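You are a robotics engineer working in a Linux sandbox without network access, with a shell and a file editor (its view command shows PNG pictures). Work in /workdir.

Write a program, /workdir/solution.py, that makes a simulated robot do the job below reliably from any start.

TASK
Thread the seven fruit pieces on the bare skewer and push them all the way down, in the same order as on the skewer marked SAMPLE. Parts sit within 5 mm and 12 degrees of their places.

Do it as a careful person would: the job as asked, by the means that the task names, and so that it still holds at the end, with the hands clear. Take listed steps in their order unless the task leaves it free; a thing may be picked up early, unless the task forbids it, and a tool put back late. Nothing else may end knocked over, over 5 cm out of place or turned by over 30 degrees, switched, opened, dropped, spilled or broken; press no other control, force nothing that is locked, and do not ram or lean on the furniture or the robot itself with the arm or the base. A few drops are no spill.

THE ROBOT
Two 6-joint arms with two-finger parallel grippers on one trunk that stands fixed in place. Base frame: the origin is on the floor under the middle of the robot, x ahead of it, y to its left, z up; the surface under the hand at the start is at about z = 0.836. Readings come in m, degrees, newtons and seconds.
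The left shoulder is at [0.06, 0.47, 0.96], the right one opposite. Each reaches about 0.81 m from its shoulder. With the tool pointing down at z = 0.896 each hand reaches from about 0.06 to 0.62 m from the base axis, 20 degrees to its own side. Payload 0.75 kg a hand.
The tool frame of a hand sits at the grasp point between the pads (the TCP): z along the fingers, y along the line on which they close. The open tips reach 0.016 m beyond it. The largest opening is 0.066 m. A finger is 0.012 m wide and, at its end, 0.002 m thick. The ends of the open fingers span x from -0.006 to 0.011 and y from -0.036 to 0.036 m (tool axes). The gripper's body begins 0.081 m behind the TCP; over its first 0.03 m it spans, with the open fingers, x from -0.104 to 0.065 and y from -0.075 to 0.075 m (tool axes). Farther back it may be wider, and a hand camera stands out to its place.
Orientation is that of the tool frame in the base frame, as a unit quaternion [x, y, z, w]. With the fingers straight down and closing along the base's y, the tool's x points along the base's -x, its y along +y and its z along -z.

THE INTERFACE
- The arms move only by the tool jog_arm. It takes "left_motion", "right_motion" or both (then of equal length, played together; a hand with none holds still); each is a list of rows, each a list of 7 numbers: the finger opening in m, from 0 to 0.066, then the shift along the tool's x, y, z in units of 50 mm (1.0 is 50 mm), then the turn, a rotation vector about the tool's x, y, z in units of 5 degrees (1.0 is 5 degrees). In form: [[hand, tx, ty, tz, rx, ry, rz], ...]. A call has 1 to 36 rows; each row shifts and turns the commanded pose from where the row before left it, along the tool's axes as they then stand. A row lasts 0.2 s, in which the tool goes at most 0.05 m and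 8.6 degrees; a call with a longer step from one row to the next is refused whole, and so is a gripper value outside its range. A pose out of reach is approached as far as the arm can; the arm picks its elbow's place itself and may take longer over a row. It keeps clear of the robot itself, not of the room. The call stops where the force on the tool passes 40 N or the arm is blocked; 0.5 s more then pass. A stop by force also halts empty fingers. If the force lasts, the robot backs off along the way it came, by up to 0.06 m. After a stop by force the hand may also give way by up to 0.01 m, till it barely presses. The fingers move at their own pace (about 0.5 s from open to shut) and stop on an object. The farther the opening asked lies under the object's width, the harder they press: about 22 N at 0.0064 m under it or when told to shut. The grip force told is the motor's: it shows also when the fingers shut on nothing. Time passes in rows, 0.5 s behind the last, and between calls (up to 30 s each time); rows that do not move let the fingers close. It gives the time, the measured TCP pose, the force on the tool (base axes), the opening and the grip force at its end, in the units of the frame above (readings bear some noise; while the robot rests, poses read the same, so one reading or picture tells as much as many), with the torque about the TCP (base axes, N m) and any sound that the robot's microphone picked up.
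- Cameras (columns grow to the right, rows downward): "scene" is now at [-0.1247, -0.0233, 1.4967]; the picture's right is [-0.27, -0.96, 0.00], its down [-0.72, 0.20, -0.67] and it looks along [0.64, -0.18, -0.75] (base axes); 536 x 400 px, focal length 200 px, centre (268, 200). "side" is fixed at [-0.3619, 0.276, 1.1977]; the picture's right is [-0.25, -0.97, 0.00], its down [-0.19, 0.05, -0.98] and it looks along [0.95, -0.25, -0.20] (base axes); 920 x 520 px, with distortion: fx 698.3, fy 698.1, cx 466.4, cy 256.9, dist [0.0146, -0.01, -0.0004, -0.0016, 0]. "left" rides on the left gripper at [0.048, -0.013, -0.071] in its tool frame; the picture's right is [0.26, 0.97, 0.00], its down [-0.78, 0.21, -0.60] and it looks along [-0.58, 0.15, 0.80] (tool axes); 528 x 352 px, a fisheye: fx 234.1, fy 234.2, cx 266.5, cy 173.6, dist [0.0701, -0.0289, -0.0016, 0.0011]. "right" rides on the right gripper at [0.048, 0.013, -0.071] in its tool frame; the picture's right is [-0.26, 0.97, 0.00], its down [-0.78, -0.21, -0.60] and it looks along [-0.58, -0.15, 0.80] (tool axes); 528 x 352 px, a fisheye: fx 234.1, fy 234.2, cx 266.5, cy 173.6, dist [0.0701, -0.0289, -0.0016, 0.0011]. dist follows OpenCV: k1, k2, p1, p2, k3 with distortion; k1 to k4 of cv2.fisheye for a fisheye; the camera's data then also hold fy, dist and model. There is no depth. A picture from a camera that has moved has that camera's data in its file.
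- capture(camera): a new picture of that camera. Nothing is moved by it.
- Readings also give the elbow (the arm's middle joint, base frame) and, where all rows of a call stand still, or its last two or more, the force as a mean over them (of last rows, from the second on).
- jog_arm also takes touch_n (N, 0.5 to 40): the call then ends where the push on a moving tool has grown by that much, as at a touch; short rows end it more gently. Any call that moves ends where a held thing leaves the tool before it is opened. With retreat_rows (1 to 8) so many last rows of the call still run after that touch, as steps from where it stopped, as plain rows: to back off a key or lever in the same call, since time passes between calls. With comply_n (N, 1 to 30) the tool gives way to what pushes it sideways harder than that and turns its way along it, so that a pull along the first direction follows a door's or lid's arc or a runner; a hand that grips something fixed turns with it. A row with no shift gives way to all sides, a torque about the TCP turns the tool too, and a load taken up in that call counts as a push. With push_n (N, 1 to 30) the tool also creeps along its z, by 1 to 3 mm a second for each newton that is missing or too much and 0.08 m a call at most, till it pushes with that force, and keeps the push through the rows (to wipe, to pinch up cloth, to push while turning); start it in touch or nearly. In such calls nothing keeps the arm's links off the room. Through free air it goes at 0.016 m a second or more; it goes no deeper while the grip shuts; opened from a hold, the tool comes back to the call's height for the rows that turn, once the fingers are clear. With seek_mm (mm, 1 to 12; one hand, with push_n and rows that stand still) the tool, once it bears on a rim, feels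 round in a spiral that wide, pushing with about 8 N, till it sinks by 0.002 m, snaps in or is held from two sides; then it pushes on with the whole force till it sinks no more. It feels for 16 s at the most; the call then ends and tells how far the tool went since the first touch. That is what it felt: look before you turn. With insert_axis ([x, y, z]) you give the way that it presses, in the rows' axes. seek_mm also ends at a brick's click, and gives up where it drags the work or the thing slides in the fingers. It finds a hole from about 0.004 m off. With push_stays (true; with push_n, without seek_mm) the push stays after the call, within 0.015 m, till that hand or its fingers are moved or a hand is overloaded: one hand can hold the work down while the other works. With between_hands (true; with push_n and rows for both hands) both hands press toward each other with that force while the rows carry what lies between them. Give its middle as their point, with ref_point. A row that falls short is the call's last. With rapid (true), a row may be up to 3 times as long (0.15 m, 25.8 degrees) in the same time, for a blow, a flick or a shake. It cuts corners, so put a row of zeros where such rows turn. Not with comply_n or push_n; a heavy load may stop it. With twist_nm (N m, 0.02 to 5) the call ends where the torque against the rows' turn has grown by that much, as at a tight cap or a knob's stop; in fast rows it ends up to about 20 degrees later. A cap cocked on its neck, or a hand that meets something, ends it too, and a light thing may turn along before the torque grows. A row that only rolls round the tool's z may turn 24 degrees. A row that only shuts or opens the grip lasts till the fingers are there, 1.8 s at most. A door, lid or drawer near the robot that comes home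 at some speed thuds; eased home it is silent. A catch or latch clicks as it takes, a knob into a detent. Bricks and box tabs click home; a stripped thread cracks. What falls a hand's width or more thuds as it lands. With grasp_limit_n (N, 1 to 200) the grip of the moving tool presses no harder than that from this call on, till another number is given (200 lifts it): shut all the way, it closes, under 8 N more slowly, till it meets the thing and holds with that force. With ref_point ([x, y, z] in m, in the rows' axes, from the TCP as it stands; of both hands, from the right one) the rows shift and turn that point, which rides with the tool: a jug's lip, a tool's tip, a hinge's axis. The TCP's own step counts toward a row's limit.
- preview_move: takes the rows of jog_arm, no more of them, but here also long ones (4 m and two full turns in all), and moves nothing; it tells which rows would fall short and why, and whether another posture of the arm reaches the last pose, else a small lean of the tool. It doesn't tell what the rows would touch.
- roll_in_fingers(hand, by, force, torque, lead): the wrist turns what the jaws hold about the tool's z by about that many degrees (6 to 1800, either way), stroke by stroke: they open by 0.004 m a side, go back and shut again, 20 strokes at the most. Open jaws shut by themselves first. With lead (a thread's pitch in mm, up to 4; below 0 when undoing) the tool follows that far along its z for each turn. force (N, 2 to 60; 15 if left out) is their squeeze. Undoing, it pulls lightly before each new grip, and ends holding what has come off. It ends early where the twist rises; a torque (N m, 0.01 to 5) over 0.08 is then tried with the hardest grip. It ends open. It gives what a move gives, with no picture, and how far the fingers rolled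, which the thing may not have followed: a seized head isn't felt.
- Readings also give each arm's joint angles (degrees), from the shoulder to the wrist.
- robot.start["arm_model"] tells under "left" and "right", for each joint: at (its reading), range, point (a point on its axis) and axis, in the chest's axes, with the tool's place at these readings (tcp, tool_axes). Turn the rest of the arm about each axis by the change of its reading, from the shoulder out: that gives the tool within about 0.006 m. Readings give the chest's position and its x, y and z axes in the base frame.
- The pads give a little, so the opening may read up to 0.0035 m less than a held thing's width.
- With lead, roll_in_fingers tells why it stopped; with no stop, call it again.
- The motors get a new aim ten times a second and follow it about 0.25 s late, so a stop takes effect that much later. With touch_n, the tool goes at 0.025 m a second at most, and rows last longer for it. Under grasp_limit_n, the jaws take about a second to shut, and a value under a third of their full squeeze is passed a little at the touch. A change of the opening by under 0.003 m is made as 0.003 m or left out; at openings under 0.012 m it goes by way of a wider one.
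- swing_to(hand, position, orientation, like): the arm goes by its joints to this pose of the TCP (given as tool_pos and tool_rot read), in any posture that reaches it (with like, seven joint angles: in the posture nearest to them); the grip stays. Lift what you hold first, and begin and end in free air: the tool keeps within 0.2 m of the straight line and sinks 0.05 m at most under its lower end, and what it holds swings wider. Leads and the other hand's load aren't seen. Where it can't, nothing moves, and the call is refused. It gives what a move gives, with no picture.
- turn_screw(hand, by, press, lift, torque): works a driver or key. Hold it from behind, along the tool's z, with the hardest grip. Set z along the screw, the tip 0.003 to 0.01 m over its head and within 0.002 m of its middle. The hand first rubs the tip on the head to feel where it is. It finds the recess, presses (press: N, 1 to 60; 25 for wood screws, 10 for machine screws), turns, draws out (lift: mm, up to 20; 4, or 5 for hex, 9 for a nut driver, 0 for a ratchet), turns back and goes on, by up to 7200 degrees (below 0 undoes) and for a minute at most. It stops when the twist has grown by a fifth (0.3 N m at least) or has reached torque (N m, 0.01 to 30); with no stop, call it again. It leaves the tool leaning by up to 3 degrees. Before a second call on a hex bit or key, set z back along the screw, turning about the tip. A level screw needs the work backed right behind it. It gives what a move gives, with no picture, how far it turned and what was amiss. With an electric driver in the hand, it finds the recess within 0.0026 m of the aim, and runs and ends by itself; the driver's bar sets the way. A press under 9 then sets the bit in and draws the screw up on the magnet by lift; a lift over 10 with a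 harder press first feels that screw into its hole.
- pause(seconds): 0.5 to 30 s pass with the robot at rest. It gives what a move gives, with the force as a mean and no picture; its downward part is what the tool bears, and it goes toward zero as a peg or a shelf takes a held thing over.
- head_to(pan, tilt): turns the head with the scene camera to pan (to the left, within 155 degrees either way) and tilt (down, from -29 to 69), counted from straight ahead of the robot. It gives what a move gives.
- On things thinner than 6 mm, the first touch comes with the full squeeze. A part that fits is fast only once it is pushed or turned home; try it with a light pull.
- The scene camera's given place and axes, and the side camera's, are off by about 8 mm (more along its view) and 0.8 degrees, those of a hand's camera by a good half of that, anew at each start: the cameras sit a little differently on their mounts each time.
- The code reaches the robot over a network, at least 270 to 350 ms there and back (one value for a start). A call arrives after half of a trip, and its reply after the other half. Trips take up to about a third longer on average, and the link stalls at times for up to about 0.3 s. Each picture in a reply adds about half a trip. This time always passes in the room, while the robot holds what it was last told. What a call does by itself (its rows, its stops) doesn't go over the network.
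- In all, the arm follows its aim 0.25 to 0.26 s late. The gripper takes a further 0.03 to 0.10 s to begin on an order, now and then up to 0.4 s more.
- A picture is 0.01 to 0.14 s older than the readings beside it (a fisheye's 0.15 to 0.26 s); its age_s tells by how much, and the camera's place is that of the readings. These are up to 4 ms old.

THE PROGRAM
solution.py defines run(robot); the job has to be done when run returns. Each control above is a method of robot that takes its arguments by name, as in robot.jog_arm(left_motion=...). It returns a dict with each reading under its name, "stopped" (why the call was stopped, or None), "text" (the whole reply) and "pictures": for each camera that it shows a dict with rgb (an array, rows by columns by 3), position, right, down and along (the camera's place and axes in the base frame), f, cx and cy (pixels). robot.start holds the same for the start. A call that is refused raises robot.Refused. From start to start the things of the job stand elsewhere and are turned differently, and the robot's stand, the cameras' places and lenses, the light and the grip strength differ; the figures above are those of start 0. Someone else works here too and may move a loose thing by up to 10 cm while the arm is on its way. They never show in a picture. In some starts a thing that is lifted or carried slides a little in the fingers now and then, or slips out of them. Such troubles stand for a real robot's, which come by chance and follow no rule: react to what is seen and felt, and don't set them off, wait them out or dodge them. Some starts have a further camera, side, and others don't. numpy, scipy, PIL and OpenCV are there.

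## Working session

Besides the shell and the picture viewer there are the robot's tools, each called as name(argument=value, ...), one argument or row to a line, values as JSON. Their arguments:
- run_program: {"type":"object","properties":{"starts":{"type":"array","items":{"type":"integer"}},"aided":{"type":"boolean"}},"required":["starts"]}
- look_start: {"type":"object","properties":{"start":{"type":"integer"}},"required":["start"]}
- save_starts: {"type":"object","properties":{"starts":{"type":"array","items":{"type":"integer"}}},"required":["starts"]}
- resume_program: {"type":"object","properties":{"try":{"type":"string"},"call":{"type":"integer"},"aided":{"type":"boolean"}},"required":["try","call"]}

Start 0 reads:
clock: 0.0
left_tool_pos: [0.279, 0.0786, 1.0704]
left_tool_rot: [0.003, 1.0, 0.01, -0.005]
left_wrist_force: [0.4, 0.7, -0.3]
left_wrist_torque: [0.03, 0.0, 0.03]
left_grip_width: 0.066
left_grasp_force: 0.0
left_joint angles: [60.8, 19.5, 0.0, 61.4, 0.0, 100.3, 60.5]
left_elbow: [0.1361, 0.334, 1.2231]
right_tool_pos: [0.347, -0.2324, 1.072]
right_tool_rot: [-0.002, 1.0, -0.005, -0.008]
right_wrist_force: [-0.2, -0.4, -0.2]
right_wrist_torque: [0.0, 0.01, 0.05]
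right_grip_width: 0.066
right_grasp_force: 0.1
right_joint angles: [39.6, 3.3, 0.0, 83.7, 0.1, 94.1, 39.3]
right_elbow: [0.119, -0.4211, 1.256]
chest position: [0.0001, -0.0, 0.9601]
chest axes: [[1.0, -0.0002, 0.0], [0.0002, 1.0, 0.0], [0.0, 0.0, 1.0]]
head pan, tilt: [-15.8, 48.3]
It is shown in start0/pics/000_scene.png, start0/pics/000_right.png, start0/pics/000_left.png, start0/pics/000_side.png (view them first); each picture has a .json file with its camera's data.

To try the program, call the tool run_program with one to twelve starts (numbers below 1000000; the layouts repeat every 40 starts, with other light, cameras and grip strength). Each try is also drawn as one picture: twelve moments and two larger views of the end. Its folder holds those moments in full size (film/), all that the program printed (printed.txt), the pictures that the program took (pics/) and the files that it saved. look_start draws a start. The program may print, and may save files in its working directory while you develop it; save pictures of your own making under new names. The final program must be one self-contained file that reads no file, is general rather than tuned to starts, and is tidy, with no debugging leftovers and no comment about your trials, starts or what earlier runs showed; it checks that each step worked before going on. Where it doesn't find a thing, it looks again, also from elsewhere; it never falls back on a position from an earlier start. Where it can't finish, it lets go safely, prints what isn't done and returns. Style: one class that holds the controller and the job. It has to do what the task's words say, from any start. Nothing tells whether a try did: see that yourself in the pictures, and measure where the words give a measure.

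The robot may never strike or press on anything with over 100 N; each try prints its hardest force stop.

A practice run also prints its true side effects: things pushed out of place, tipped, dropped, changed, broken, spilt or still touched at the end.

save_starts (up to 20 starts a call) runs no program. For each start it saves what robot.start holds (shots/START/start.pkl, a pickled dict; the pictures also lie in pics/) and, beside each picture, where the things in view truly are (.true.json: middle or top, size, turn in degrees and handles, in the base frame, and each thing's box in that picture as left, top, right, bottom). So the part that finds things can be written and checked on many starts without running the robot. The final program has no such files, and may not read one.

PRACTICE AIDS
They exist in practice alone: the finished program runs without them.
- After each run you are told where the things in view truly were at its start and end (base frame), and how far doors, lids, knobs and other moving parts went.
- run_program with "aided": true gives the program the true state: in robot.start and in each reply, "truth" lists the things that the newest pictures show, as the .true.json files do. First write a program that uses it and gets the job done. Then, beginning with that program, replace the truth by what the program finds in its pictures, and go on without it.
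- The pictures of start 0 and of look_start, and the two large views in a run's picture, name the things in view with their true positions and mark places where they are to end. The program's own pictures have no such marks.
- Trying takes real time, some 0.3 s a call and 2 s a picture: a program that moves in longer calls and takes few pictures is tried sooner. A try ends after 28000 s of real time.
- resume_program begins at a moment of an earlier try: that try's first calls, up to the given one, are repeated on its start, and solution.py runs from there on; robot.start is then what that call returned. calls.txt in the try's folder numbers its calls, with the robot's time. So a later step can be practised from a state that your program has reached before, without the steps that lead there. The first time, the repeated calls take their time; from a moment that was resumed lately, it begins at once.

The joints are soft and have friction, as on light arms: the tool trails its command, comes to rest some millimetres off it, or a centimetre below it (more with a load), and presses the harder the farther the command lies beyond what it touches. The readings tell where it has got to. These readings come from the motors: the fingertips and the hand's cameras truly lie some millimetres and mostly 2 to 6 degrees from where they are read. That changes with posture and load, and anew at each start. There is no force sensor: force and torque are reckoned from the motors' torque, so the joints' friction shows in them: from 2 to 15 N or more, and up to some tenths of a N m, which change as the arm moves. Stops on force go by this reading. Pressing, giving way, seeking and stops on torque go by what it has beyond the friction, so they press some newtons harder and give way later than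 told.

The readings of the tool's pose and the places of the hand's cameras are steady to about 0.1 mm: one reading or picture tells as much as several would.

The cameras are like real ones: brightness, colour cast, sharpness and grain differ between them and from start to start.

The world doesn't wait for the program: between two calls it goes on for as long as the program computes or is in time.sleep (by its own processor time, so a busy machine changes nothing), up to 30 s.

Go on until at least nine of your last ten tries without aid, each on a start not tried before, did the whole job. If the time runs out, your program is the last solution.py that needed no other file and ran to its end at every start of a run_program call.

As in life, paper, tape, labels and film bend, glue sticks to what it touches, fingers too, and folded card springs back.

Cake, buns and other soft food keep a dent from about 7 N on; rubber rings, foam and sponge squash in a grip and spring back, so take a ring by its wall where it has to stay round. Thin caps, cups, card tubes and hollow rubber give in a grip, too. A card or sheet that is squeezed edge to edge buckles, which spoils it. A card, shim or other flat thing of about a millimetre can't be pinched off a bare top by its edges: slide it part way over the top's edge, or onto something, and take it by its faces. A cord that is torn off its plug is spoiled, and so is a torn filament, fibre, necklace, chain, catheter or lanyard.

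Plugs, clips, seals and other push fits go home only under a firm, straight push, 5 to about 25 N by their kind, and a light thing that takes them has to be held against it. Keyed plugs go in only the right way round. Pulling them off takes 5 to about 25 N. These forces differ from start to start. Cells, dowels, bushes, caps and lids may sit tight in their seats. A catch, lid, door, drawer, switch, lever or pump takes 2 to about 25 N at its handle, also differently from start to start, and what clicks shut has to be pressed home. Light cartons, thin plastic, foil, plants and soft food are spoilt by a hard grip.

```bash
cd /workdir; ls -laR . | head -50; cat start0/pics/*.json; nproc; free -g; python3 -c "import sys, cv2, scipy, numpy; print(sys.version, cv2.__version__, scipy.__version__, numpy.__version__)"; pip list 2>/dev/null
```

```text
.:
total 16
drwxr-xr-x  4 agent agent 4096 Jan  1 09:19 .
drwxr-xr-x 22 root  root  4096 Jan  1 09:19 ..
drwxr-xr-x  2 agent agent 4096 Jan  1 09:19 pics
drwxr-xr-x  3 agent agent 4096 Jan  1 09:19 start0

./pics:
total 8
drwxr-xr-x 2 agent agent 4096 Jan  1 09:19 .
drwxr-xr-x 4 agent agent 4096 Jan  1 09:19 ..

./start0:
total 12
drwxr-xr-x 3 agent agent 4096 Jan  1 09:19 .
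drwxr-xr-x 4 agent agent 4096 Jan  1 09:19 ..
drwxr-xr-x 2 agent agent 4096 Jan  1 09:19 pics

./start0/pics:
total 1728
drwxr-xr-x 2 agent agent   4096 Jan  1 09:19 .
drwxr-xr-x 3 agent agent   4096 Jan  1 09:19 ..
-rw-r--r-- 1 agent agent    273 Jan  1  1970 000_left.json
-rw-r--r-- 1 agent agent 296901 Jan  1  1970 000_left.png
-rw-r--r-- 1 agent agent    273 Jan  1  1970 000_right.json
-rw-r--r-- 1 agent agent 296986 Jan  1  1970 000_right.png
-rw-r--r-- 1 agent agent    199 Jan  1  1970 000_scene.json
-rw-r--r-- 1 agent agent 370249 Jan  1  1970 000_scene.png
-rw-r--r-- 1 agent agent    275 Jan  1  1970 000_side.json
-rw-r--r-- 1 agent agent 773920 Jan  1  1970 000_side.png
{"position": [0.2318, 0.0658, 1.1418], "right": [-0.2504, 0.9679, 0.0216], "down": [0.7829, 0.1894, 0.5926], "along": [0.5695, 0.1654, -0.8052], "f": 234.1, "cx": 266.5, "cy": 173.6, "fy": 234.2, "dist": [0.0701, -0.0289, -0.0016, 0.0011], "model": "fisheye", "age_s": 0.2}{"position": [0.3007, -0.2191, 1.1439], "right": [0.254, 0.9671, -0.0141], "down": [0.7856, -0.1978, 0.5862], "along": [0.5642, -0.16, -0.81], "f": 234.1, "cx": 266.5, "cy": 173.6, "fy": 234.2, "dist": [0.0701, -0.0289, -0.0016, 0.0011], "model": "fisheye", "age_s": 0.233}{"position": [-0.1247, -0.0233, 1.4967], "right": [-0.2729, -0.962, 0.0], "down": [-0.718, 0.2037, -0.6656], "along": [0.6403, -0.1816, -0.7463], "f": 200.4, "cx": 268.0, "cy": 200.0, "age_s": 0.052}{"position": [-0.3619, 0.276, 1.1977], "right": [-0.2547, -0.967, 0.0], "down": [-0.1931, 0.0509, -0.9799], "along": [0.9475, -0.2496, -0.1997], "f": 698.3, "cx": 466.4, "cy": 256.9, "fy": 698.1, "dist": [0.0146, -0.01, -0.0004, -0.0016, 0], "model": "radial", "age_s": 0.09}2
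               total        used        free      shared  buff/cache   available
Mem:               3           0           3           0           0           3
Swap:              0           0           0
3.13.15 (main, Aug  5 2026, 12:25:43) [GCC 15.3.0] 4.12.0 1.16.1 2.3.5
```

View /workdir/start0/pics/000_scene.png

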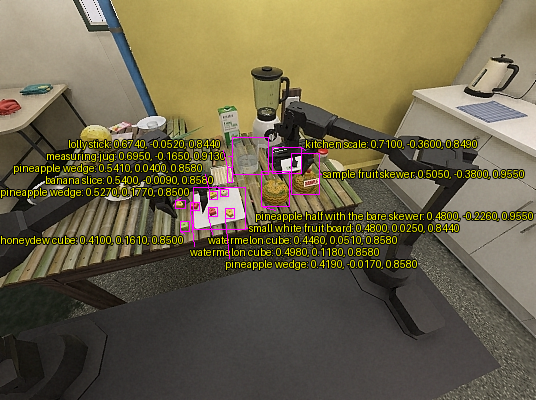

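View /workdir/start0/pics/000_right.png

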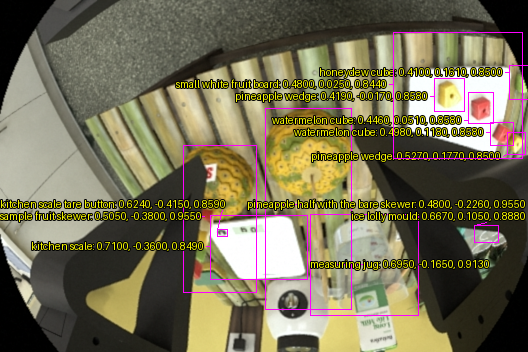

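View /workdir/start0/pics/000_left.png

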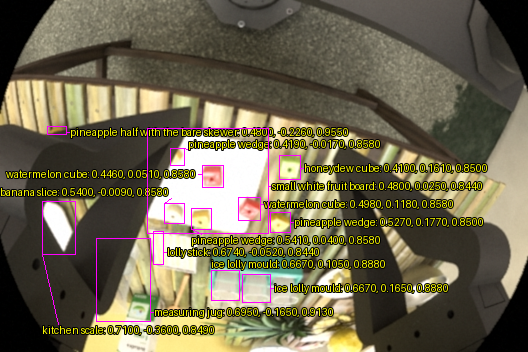

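View /workdir/start0/pics/000_side.png

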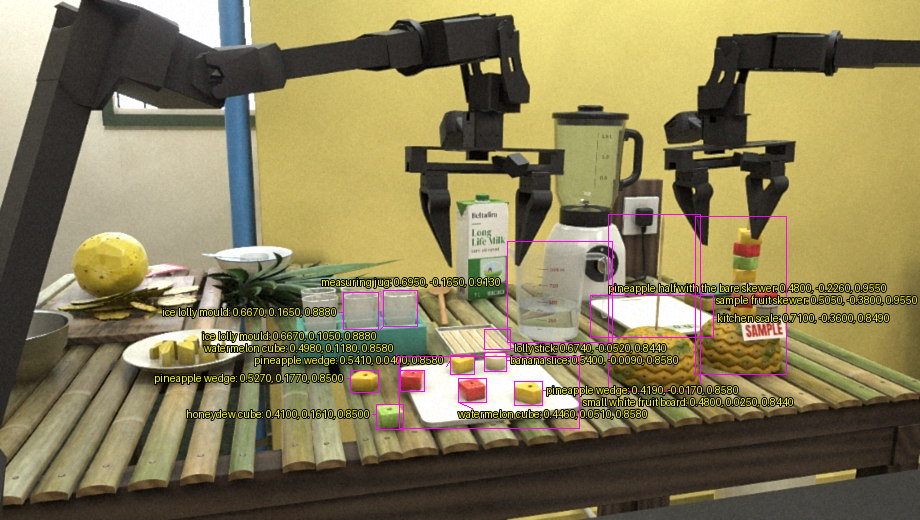

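save_starts(
  starts=[0,1,2,3,4,5,6,7,8,9,10,11,12,13,14,15,16,17,18,19],
)

```text
shots/0: start.pkl, pics/000_scene.true.json, pics/000_right.true.json, pics/000_left.true.json, pics/000_side.true.json
shots/1: start.pkl, pics/000_scene.true.json, pics/000_right.true.json, pics/000_left.true.json, pics/000_side.true.json
shots/2: start.pkl, pics/000_scene.true.json, pics/000_right.true.json, pics/000_left.true.json, pics/000_side.true.json
shots/3: start.pkl, pics/000_scene.true.json, pics/000_right.true.json, pics/000_left.true.json, pics/000_side.true.json
shots/4: start.pkl, pics/000_scene.true.json, pics/000_right.true.json, pics/000_left.true.json, pics/000_side.true.json
shots/5: start.pkl, pics/000_scene.true.json, pics/000_right.true.json, pics/000_left.true.json, pics/000_side.true.json
shots/6: start.pkl, pics/000_scene.true.json, pics/000_right.true.json, pics/000_left.true.json, pics/000_side.true.json
shots/7: start.pkl, pics/000_scene.true.json, pics/000_right.true.json, pics/000_left.true.json, pics/000_side.true.json
shots/8: start.pkl, pics/000_scene.true.json, pics/000_right.true.json, pics/000_left.true.json, pics/000_side.true.json
shots/9: start.pkl, pics/000_scene.true.json, pics/000_right.true.json, pics/000_left.true.json, pics/000_side.true.json
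shots/10: start.pkl, pics/000_scene.true.json, pics/000_right.true.json, pics/000_left.true.json, pics/000_side.true.json
shots/11: start.pkl, pics/000_scene.true.json, pics/000_right.true.json, pics/000_left.true.json, pics/000_side.true.json
shots/12: start.pkl, pics/000_scene.true.json, pics/000_right.true.json, pics/000_left.true.json, pics/000_side.true.json
shots/13: start.pkl, pics/000_scene.true.json, pics/000_right.true.json, pics/000_left.true.json, pics/000_side.true.json
shots/14: start.pkl, pics/000_scene.true.json, pics/000_right.true.json, pics/000_left.true.json, pics/000_side.true.json
shots/15: start.pkl, pics/000_scene.true.json, pics/000_right.true.json, pics/000_left.true.json, pics/000_side.true.json
shots/16: start.pkl, pics/000_scene.true.json, pics/000_right.true.json, pics/000_left.true.json, pics/000_side.true.json
shots/17: start.pkl, pics/000_scene.true.json, pics/000_right.true.json, pics/000_left.true.json, pics/000_side.true.json
shots/18: start.pkl, pics/000_scene.true.json, pics/000_right.true.json, pics/000_left.true.json, pics/000_side.true.json
shots/19: start.pkl, pics/000_scene.true.json, pics/000_right.true.json, pics/000_left.true.json, pics/000_side.true.json
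```

look_start(
  start=1,
)

```text
clock: 0.0
left_tool_pos: [0.3513, 0.2271, 1.0707]
left_tool_rot: [0.002, 1.0, 0.007, -0.007]
left_wrist_force: [0.2, -0.3, -0.2]
left_wrist_torque: [-0.03, -0.02, 0.02]
left_grip_width: 0.0659
left_grasp_force: 0.0
left_joint angles: [39.8, 4.6, 0.0, 82.3, -0.1, 94.3, 39.6]
left_elbow: [0.124, 0.4161, 1.2539]
right_tool_pos: [0.2776, -0.0792, 1.0693]
right_tool_rot: [-0.003, 1.0, -0.01, -0.005]
right_wrist_force: [0.0, 0.4, -0.2]
right_wrist_torque: [-0.03, -0.03, 0.0]
right_grip_width: 0.0659
right_grasp_force: 0.0
right_joint angles: [60.9, 19.3, 0.0, 62.0, 0.0, 100.0, 60.5]
right_elbow: [0.1359, -0.3341, 1.2231]
chest position: [0.0, -0.0001, 0.9603]
chest axes: [[1.0, -0.0002, 0.0], [0.0002, 1.0, 0.0], [0.0, 0.0, 1.0]]
head pan, tilt: [9.1, 51.9]
pictures: runs/002_start1/pics/000_scene.png, runs/002_start1/pics/000_right.png, runs/002_start1/pics/000_left.png, runs/002_start1/pics/000_side.png
```

save_starts(
  starts=[20,21,22,23,24,25,26,27,28,29,30,31,32,33,34,35,36,37,38,39],
)

```text
shots/20: start.pkl, pics/000_scene.true.json, pics/000_right.true.json, pics/000_left.true.json, pics/000_side.true.json
shots/21: start.pkl, pics/000_scene.true.json, pics/000_right.true.json, pics/000_left.true.json, pics/000_side.true.json
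shots/22: start.pkl, pics/000_scene.true.json, pics/000_right.true.json, pics/000_left.true.json, pics/000_side.true.json
shots/23: start.pkl, pics/000_scene.true.json, pics/000_right.true.json, pics/000_left.true.json, pics/000_side.true.json
shots/24: start.pkl, pics/000_scene.true.json, pics/000_right.true.json, pics/000_left.true.json, pics/000_side.true.json
shots/25: start.pkl, pics/000_scene.true.json, pics/000_right.true.json, pics/000_left.true.json, pics/000_side.true.json
shots/26: start.pkl, pics/000_scene.true.json, pics/000_right.true.json, pics/000_left.true.json, pics/000_side.true.json
shots/27: start.pkl, pics/000_scene.true.json, pics/000_right.true.json, pics/000_left.true.json, pics/000_side.true.json
shots/28: start.pkl, pics/000_scene.true.json, pics/000_right.true.json, pics/000_left.true.json, pics/000_side.true.json
shots/29: start.pkl, pics/000_scene.true.json, pics/000_right.true.json, pics/000_left.true.json, pics/000_side.true.json
shots/30: start.pkl, pics/000_scene.true.json, pics/000_right.true.json, pics/000_left.true.json, pics/000_side.true.json
shots/31: start.pkl, pics/000_scene.true.json, pics/000_right.true.json, pics/000_left.true.json, pics/000_side.true.json
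shots/32: start.pkl, pics/000_scene.true.json, pics/000_right.true.json, pics/000_left.true.json, pics/000_side.true.json
shots/33: start.pkl, pics/000_scene.true.json, pics/000_right.true.json, pics/000_left.true.json, pics/000_side.true.json
shots/34: start.pkl, pics/000_scene.true.json, pics/000_right.true.json, pics/000_left.true.json, pics/000_side.true.json
shots/35: start.pkl, pics/000_scene.true.json, pics/000_right.true.json, pics/000_left.true.json, pics/000_side.true.json
shots/36: start.pkl, pics/000_scene.true.json, pics/000_right.true.json, pics/000_left.true.json, pics/000_side.true.json
shots/37: start.pkl, pics/000_scene.true.json, pics/000_right.true.json, pics/000_left.true.json, pics/000_side.true.json
shots/38: start.pkl, pics/000_scene.true.json, pics/000_right.true.json, pics/000_left.true.json, pics/000_side.true.json
shots/39: start.pkl, pics/000_scene.true.json, pics/000_right.true.json, pics/000_left.true.json, pics/000_side.true.json
```

```bash
cd /workdir; ls shots/0 shots/0/pics; cat shots/0/pics/000_side.true.json; python3 -c "
import pickle
s=pickle.load(open('shots/0/start.pkl','rb'))
for k,v in s.items():
    if k=='pictures':
        for c,p in v.items(): print(c,{a:(b if a!='rgb' else b.shape) for a,b in p.items()})
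    else: print(k,v)
"
```

```text
shots/0:
pics
start.pkl

shots/0/pics:
000_left.json
000_left.png
000_left.true.json
000_right.json
000_right.png
000_right.true.json
000_scene.json
000_scene.png
000_scene.true.json
000_side.json
000_side.png
000_side.true.json
{"time_s": 0.0, "things": [{"name": "pineapple half with the bare skewer", "centre": [0.48, -0.226, 0.955], "size": [0.122, 0.122, 0.23], "yaw": 108.0, "tilt": 0, "foot_top_z": [0.84, 1.07], "box": [608, 214, 700, 391]}, {"name": "pineapple wedge", "centre": [0.527, 0.177, 0.85], "size": [0.032, 0.034, 0.019], "yaw": 52.0, "tilt": 0, "foot_top_z": [0.84, 0.859], "box": [350, 370, 378, 392]}, {"name": "watermelon cube", "centre": [0.446, 0.051, 0.858], "size": [0.027, 0.027, 0.019], "yaw": 103.0, "tilt": 0, "foot_top_z": [0.848, 0.867], "box": [458, 378, 486, 402]}, {"name": "banana slice", "centre": [0.54, -0.009, 0.858], "size": [0.03, 0.03, 0.019], "yaw": -104.0, "tilt": 0, "foot_top_z": [0.848, 0.867], "box": [484, 352, 506, 371]}, {"name": "pineapple wedge", "centre": [0.541, 0.04, 0.858], "size": [0.032, 0.034, 0.019], "yaw": 95.0, "tilt": 0, "foot_top_z": [0.848, 0.867], "box": [450, 355, 474, 374]}, {"name": "honeydew cube", "centre": [0.41, 0.161, 0.85], "size": [0.027, 0.027, 0.019], "yaw": -174.0, "tilt": 0, "foot_top_z": [0.84, 0.859], "box": [376, 404, 403, 429]}, {"name": "watermelon cube", "centre": [0.498, 0.118, 0.858], "size": [0.027, 0.027, 0.019], "yaw": 68.0, "tilt": 0, "foot_top_z": [0.848, 0.867], "box": [400, 370, 424, 391]}, {"name": "pineapple wedge", "centre": [0.419, -0.017, 0.858], "size": [0.032, 0.034, 0.019], "yaw": 20.0, "tilt": 0, "foot_top_z": [0.848, 0.867], "box": [514, 381, 542, 405]}, {"name": "sample fruit skewer", "centre": [0.505, -0.38, 0.955], "size": [0.122, 0.122, 0.23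], "yaw": -90.0, "tilt": 0, "foot_top_z": [0.84, 1.07], "box": [695, 216, 786, 374]}, {"name": "small white fruit board", "centre": [0.48, 0.025, 0.844], "size": [0.2, 0.19, 0.008], "yaw": -90.0, "tilt": 0, "foot_top_z": [0.84, 0.848], "box": [399, 356, 579, 428]}, {"name": "kitchen scale tare button", "centre": [0.624, -0.415, 0.859], "handles": [[0.624, -0.415, 0.86]], "moves": "slides", "axis": [0.0, -0.01, -1.0], "now": -0.0, "shut_open": [0.0, 0.002]}, {"name": "measuring jug", "centre": [0.695, -0.165, 0.913], "size": [0.173, 0.12, 0.145], "yaw": -110.0, "tilt": 0, "foot_top_z": [0.84, 0.985], "handles": [[0.667, -0.241, 0.92]], "box": [507, 241, 612, 342]}, {"name": "ice lolly mould", "centre": [0.667, 0.105, 0.888], "size": [0.052, 0.033, 0.088], "yaw": -90.0, "tilt": 0, "foot_top_z": [0.844, 0.932], "box": [383, 290, 417, 326]}, {"name": "ice lolly mould", "centre": [0.667, 0.165, 0.888], "size": [0.052, 0.033, 0.088], "yaw": -90.0, "tilt": 0, "foot_top_z": [0.844, 0.932], "box": [343, 292, 378, 329]}, {"name": "lolly stick", "centre": [0.674, -0.052, 0.844], "size": [0.01, 0.114, 0.002], "yaw": -89.0, "tilt": 0, "foot_top_z": [0.843, 0.845], "box": [484, 329, 510, 349]}, {"name": "kitchen scale", "centre": [0.71, -0.36, 0.849], "size": [0.17, 0.22, 0.018], "yaw": -90.0, "tilt": 0, "foot_top_z": [0.839, 0.858], "box": [590, 295, 713, 337]}]}stopped None
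text clock: 0.0
left_tool_pos: [0.279, 0.0786, 1.0704]
left_tool_rot: [0.003, 1.0, 0.01, -0.005]
left_wrist_force: [0.4, 0.7, -0.3]
left_wrist_torque: [0.03, 0.0, 0.03]
left_grip_width: 0.066
left_grasp_force: 0.0
left_joint angles: [60.8, 19.5, 0.0, 61.4, 0.0, 100.3, 60.5]
left_elbow: [0.1361, 0.334, 1.2231]
right_tool_pos: [0.347, -0.2324, 1.072]
right_tool_rot: [-0.002, 1.0, -0.005, -0.008]
right_wrist_force: [-0.2, -0.4, -0.2]
right_wrist_torque: [0.0, 0.01, 0.05]
right_grip_width: 0.066
right_grasp_force: 0.1
right_joint angles: [39.6, 3.3, 0.0, 83.7, 0.1, 94.1, 39.3]
right_elbow: [0.119, -0.4211, 1.256]
chest position: [0.0001, -0.0, 0.9601]
chest axes: [[1.0, -0.0002, 0.0], [0.0002, 1.0, 0.0], [0.0, 0.0, 1.0]]
head pan, tilt: [-15.8, 48.3]
clock 0.0
left_tool_pos [0.279, 0.0786, 1.0704]
left_tool_rot [0.003, 1.0, 0.01, -0.005]
left_wrist_force [0.4, 0.7, -0.3]
left_wrist_torque [0.03, 0.0, 0.03]
left_grip_width 0.066
left_grasp_force 0.0
left_joint angles [60.8, 19.5, 0.0, 61.4, 0.0, 100.3, 60.5]
left_elbow [0.1361, 0.334, 1.2231]
right_tool_pos [0.347, -0.2324, 1.072]
right_tool_rot [-0.002, 1.0, -0.005, -0.008]
right_wrist_force [-0.2, -0.4, -0.2]
right_wrist_torque [0.0, 0.01, 0.05]
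right_grip_width 0.066
right_grasp_force 0.1
right_joint angles [39.6, 3.3, 0.0, 83.7, 0.1, 94.1, 39.3]
right_elbow [0.119, -0.4211, 1.256]
chest position [0.0001, -0.0, 0.9601]
chest axes [[1.0, -0.0002, 0.0], [0.0002, 1.0, 0.0], [0.0, 0.0, 1.0]]
head pan, tilt [-15.8, 48.3]
scene {'position': array([-0.1247, -0.0233,  1.4967]), 'right': array([-0.2729, -0.962 ,  0.    ]), 'down': array([-0.718 ,  0.2037, -0.6656]), 'along': array([ 0.6403, -0.1816, -0.7463]), 'f': 200.4, 'cx': 268.0, 'cy': 200.0, 'age_s': 0.052, 'rgb': (400, 536, 3)}
right {'position': array([ 0.3007, -0.2191,  1.1439]), 'right': array([ 0.254 ,  0.9671, -0.0141]), 'down': array([ 0.7856, -0.1978,  0.5862]), 'along': array([ 0.5642, -0.16  , -0.81  ]), 'f': 234.1, 'cx': 266.5, 'cy': 173.6, 'fy': 234.2, 'dist': array([ 0.0701, -0.0289, -0.0016,  0.0011]), 'model': 'fisheye', 'age_s': 0.233, 'rgb': (352, 528, 3)}
left {'position': array([0.2318, 0.0658, 1.1418]), 'right': array([-0.2504,  0.9679,  0.0216]), 'down': array([0.7829, 0.1894, 0.5926]), 'along': array([ 0.5695,  0.1654, -0.8052]), 'f': 234.1, 'cx': 266.5, 'cy': 173.6, 'fy': 234.2, 'dist': array([ 0.0701, -0.0289, -0.0016,  0.0011]), 'model': 'fisheye', 'age_s': 0.2, 'rgb': (352, 528, 3)}
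side {'position': array([-0.3619,  0.276 ,  1.1977]), 'right': array([-0.2547, -0.967 ,  0.    ]), 'down': array([-0.1931,  0.0509, -0.9799]), 'along': array([ 0.9475, -0.2496, -0.1997]), 'f': 698.3, 'cx': 466.4, 'cy': 256.9, 'fy': 698.1, 'dist': array([ 0.0146, -0.01  , -0.0004, -0.0016,  0.    ]), 'model': 'radial', 'age_s': 0.09, 'rgb': (520, 920, 3)}
arm_model {'left': {'at': [60.76, 19.51, 0.0, 61.44, 0.02, 100.31, 60.47], 'range': [[-175.0, 175.0], [-104.0, 70.0], [0.0, 0.0], [2.0, 178.0], [-175.0, 175.0], [-105.0, 126.0], [-175.0, 175.0]], 'point': [[0.06, 0.47, -0.0481], [0.06, 0.47, 0.0], [0.06, 0.47, 0.0], [0.1363, 0.3336, 0.2629], [0.2328, 0.1613, 0.2944], [0.2811, 0.0751, 0.3101], [0.2799, 0.0771, 0.2054]], 'axis': [[0.0, 0.0, -1.0], [0.8726, 0.4885, 0.0], [0.0, 0.0, 0.0], [0.8726, 0.4885, 0.0], [-0.4824, 0.8617, -0.1573], [0.8726, 0.4884, -0.0003], [0.011, -0.019, 0.9998]], 'slides': [False, False, False, False, False, False, False], 'tcp': [0.279, 0.0789, 0.1104], 'tool_axes': [[-0.9999, 0.0042, 0.0103], [0.0044, 0.9998, 0.019], [-0.0102, 0.019, -0.9998]]}, 'right': {'at': [39.57, 3.33, 0.0, 83.67, 0.13, 94.13, 39.35], 'range': [[-175.0, 175.0], [-104.0, 70.0], [0.0, 0.0], [2.0, 178.0], [-175.0, 175.0], [-105.0, 126.0], [-175.0, 175.0]], 'point': [[0.06, -0.47, -0.048], [0.06, -0.47, 0.0], [0.06, -0.47, 0.0], [0.1192, -0.421, 0.296], [0.2732, -0.2938, 0.3065], [0.3502, -0.2302, 0.3118], [0.3484, -0.2313, 0.2071]], 'axis': [[0.0, 0.0, 1.0], [-0.637, 0.7709, 0.0], [0.0, 0.0, 0.0], [-0.637, 0.7709, 0.0], [0.7698, 0.6361, 0.0525], [-0.6371, 0.7708, 0.0023], [-0.0166, -0.0107, -0.9998]], 'slides': [False, False, False, False, False, False, False], 'tcp': [0.3469, -0.2323, 0.1121], 'tool_axes': [[-0.9999, -0.0032, 0.0158], [-0.0033, 0.9999, -0.0106], [-0.0158, -0.0107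, -0.9998]]}}
```

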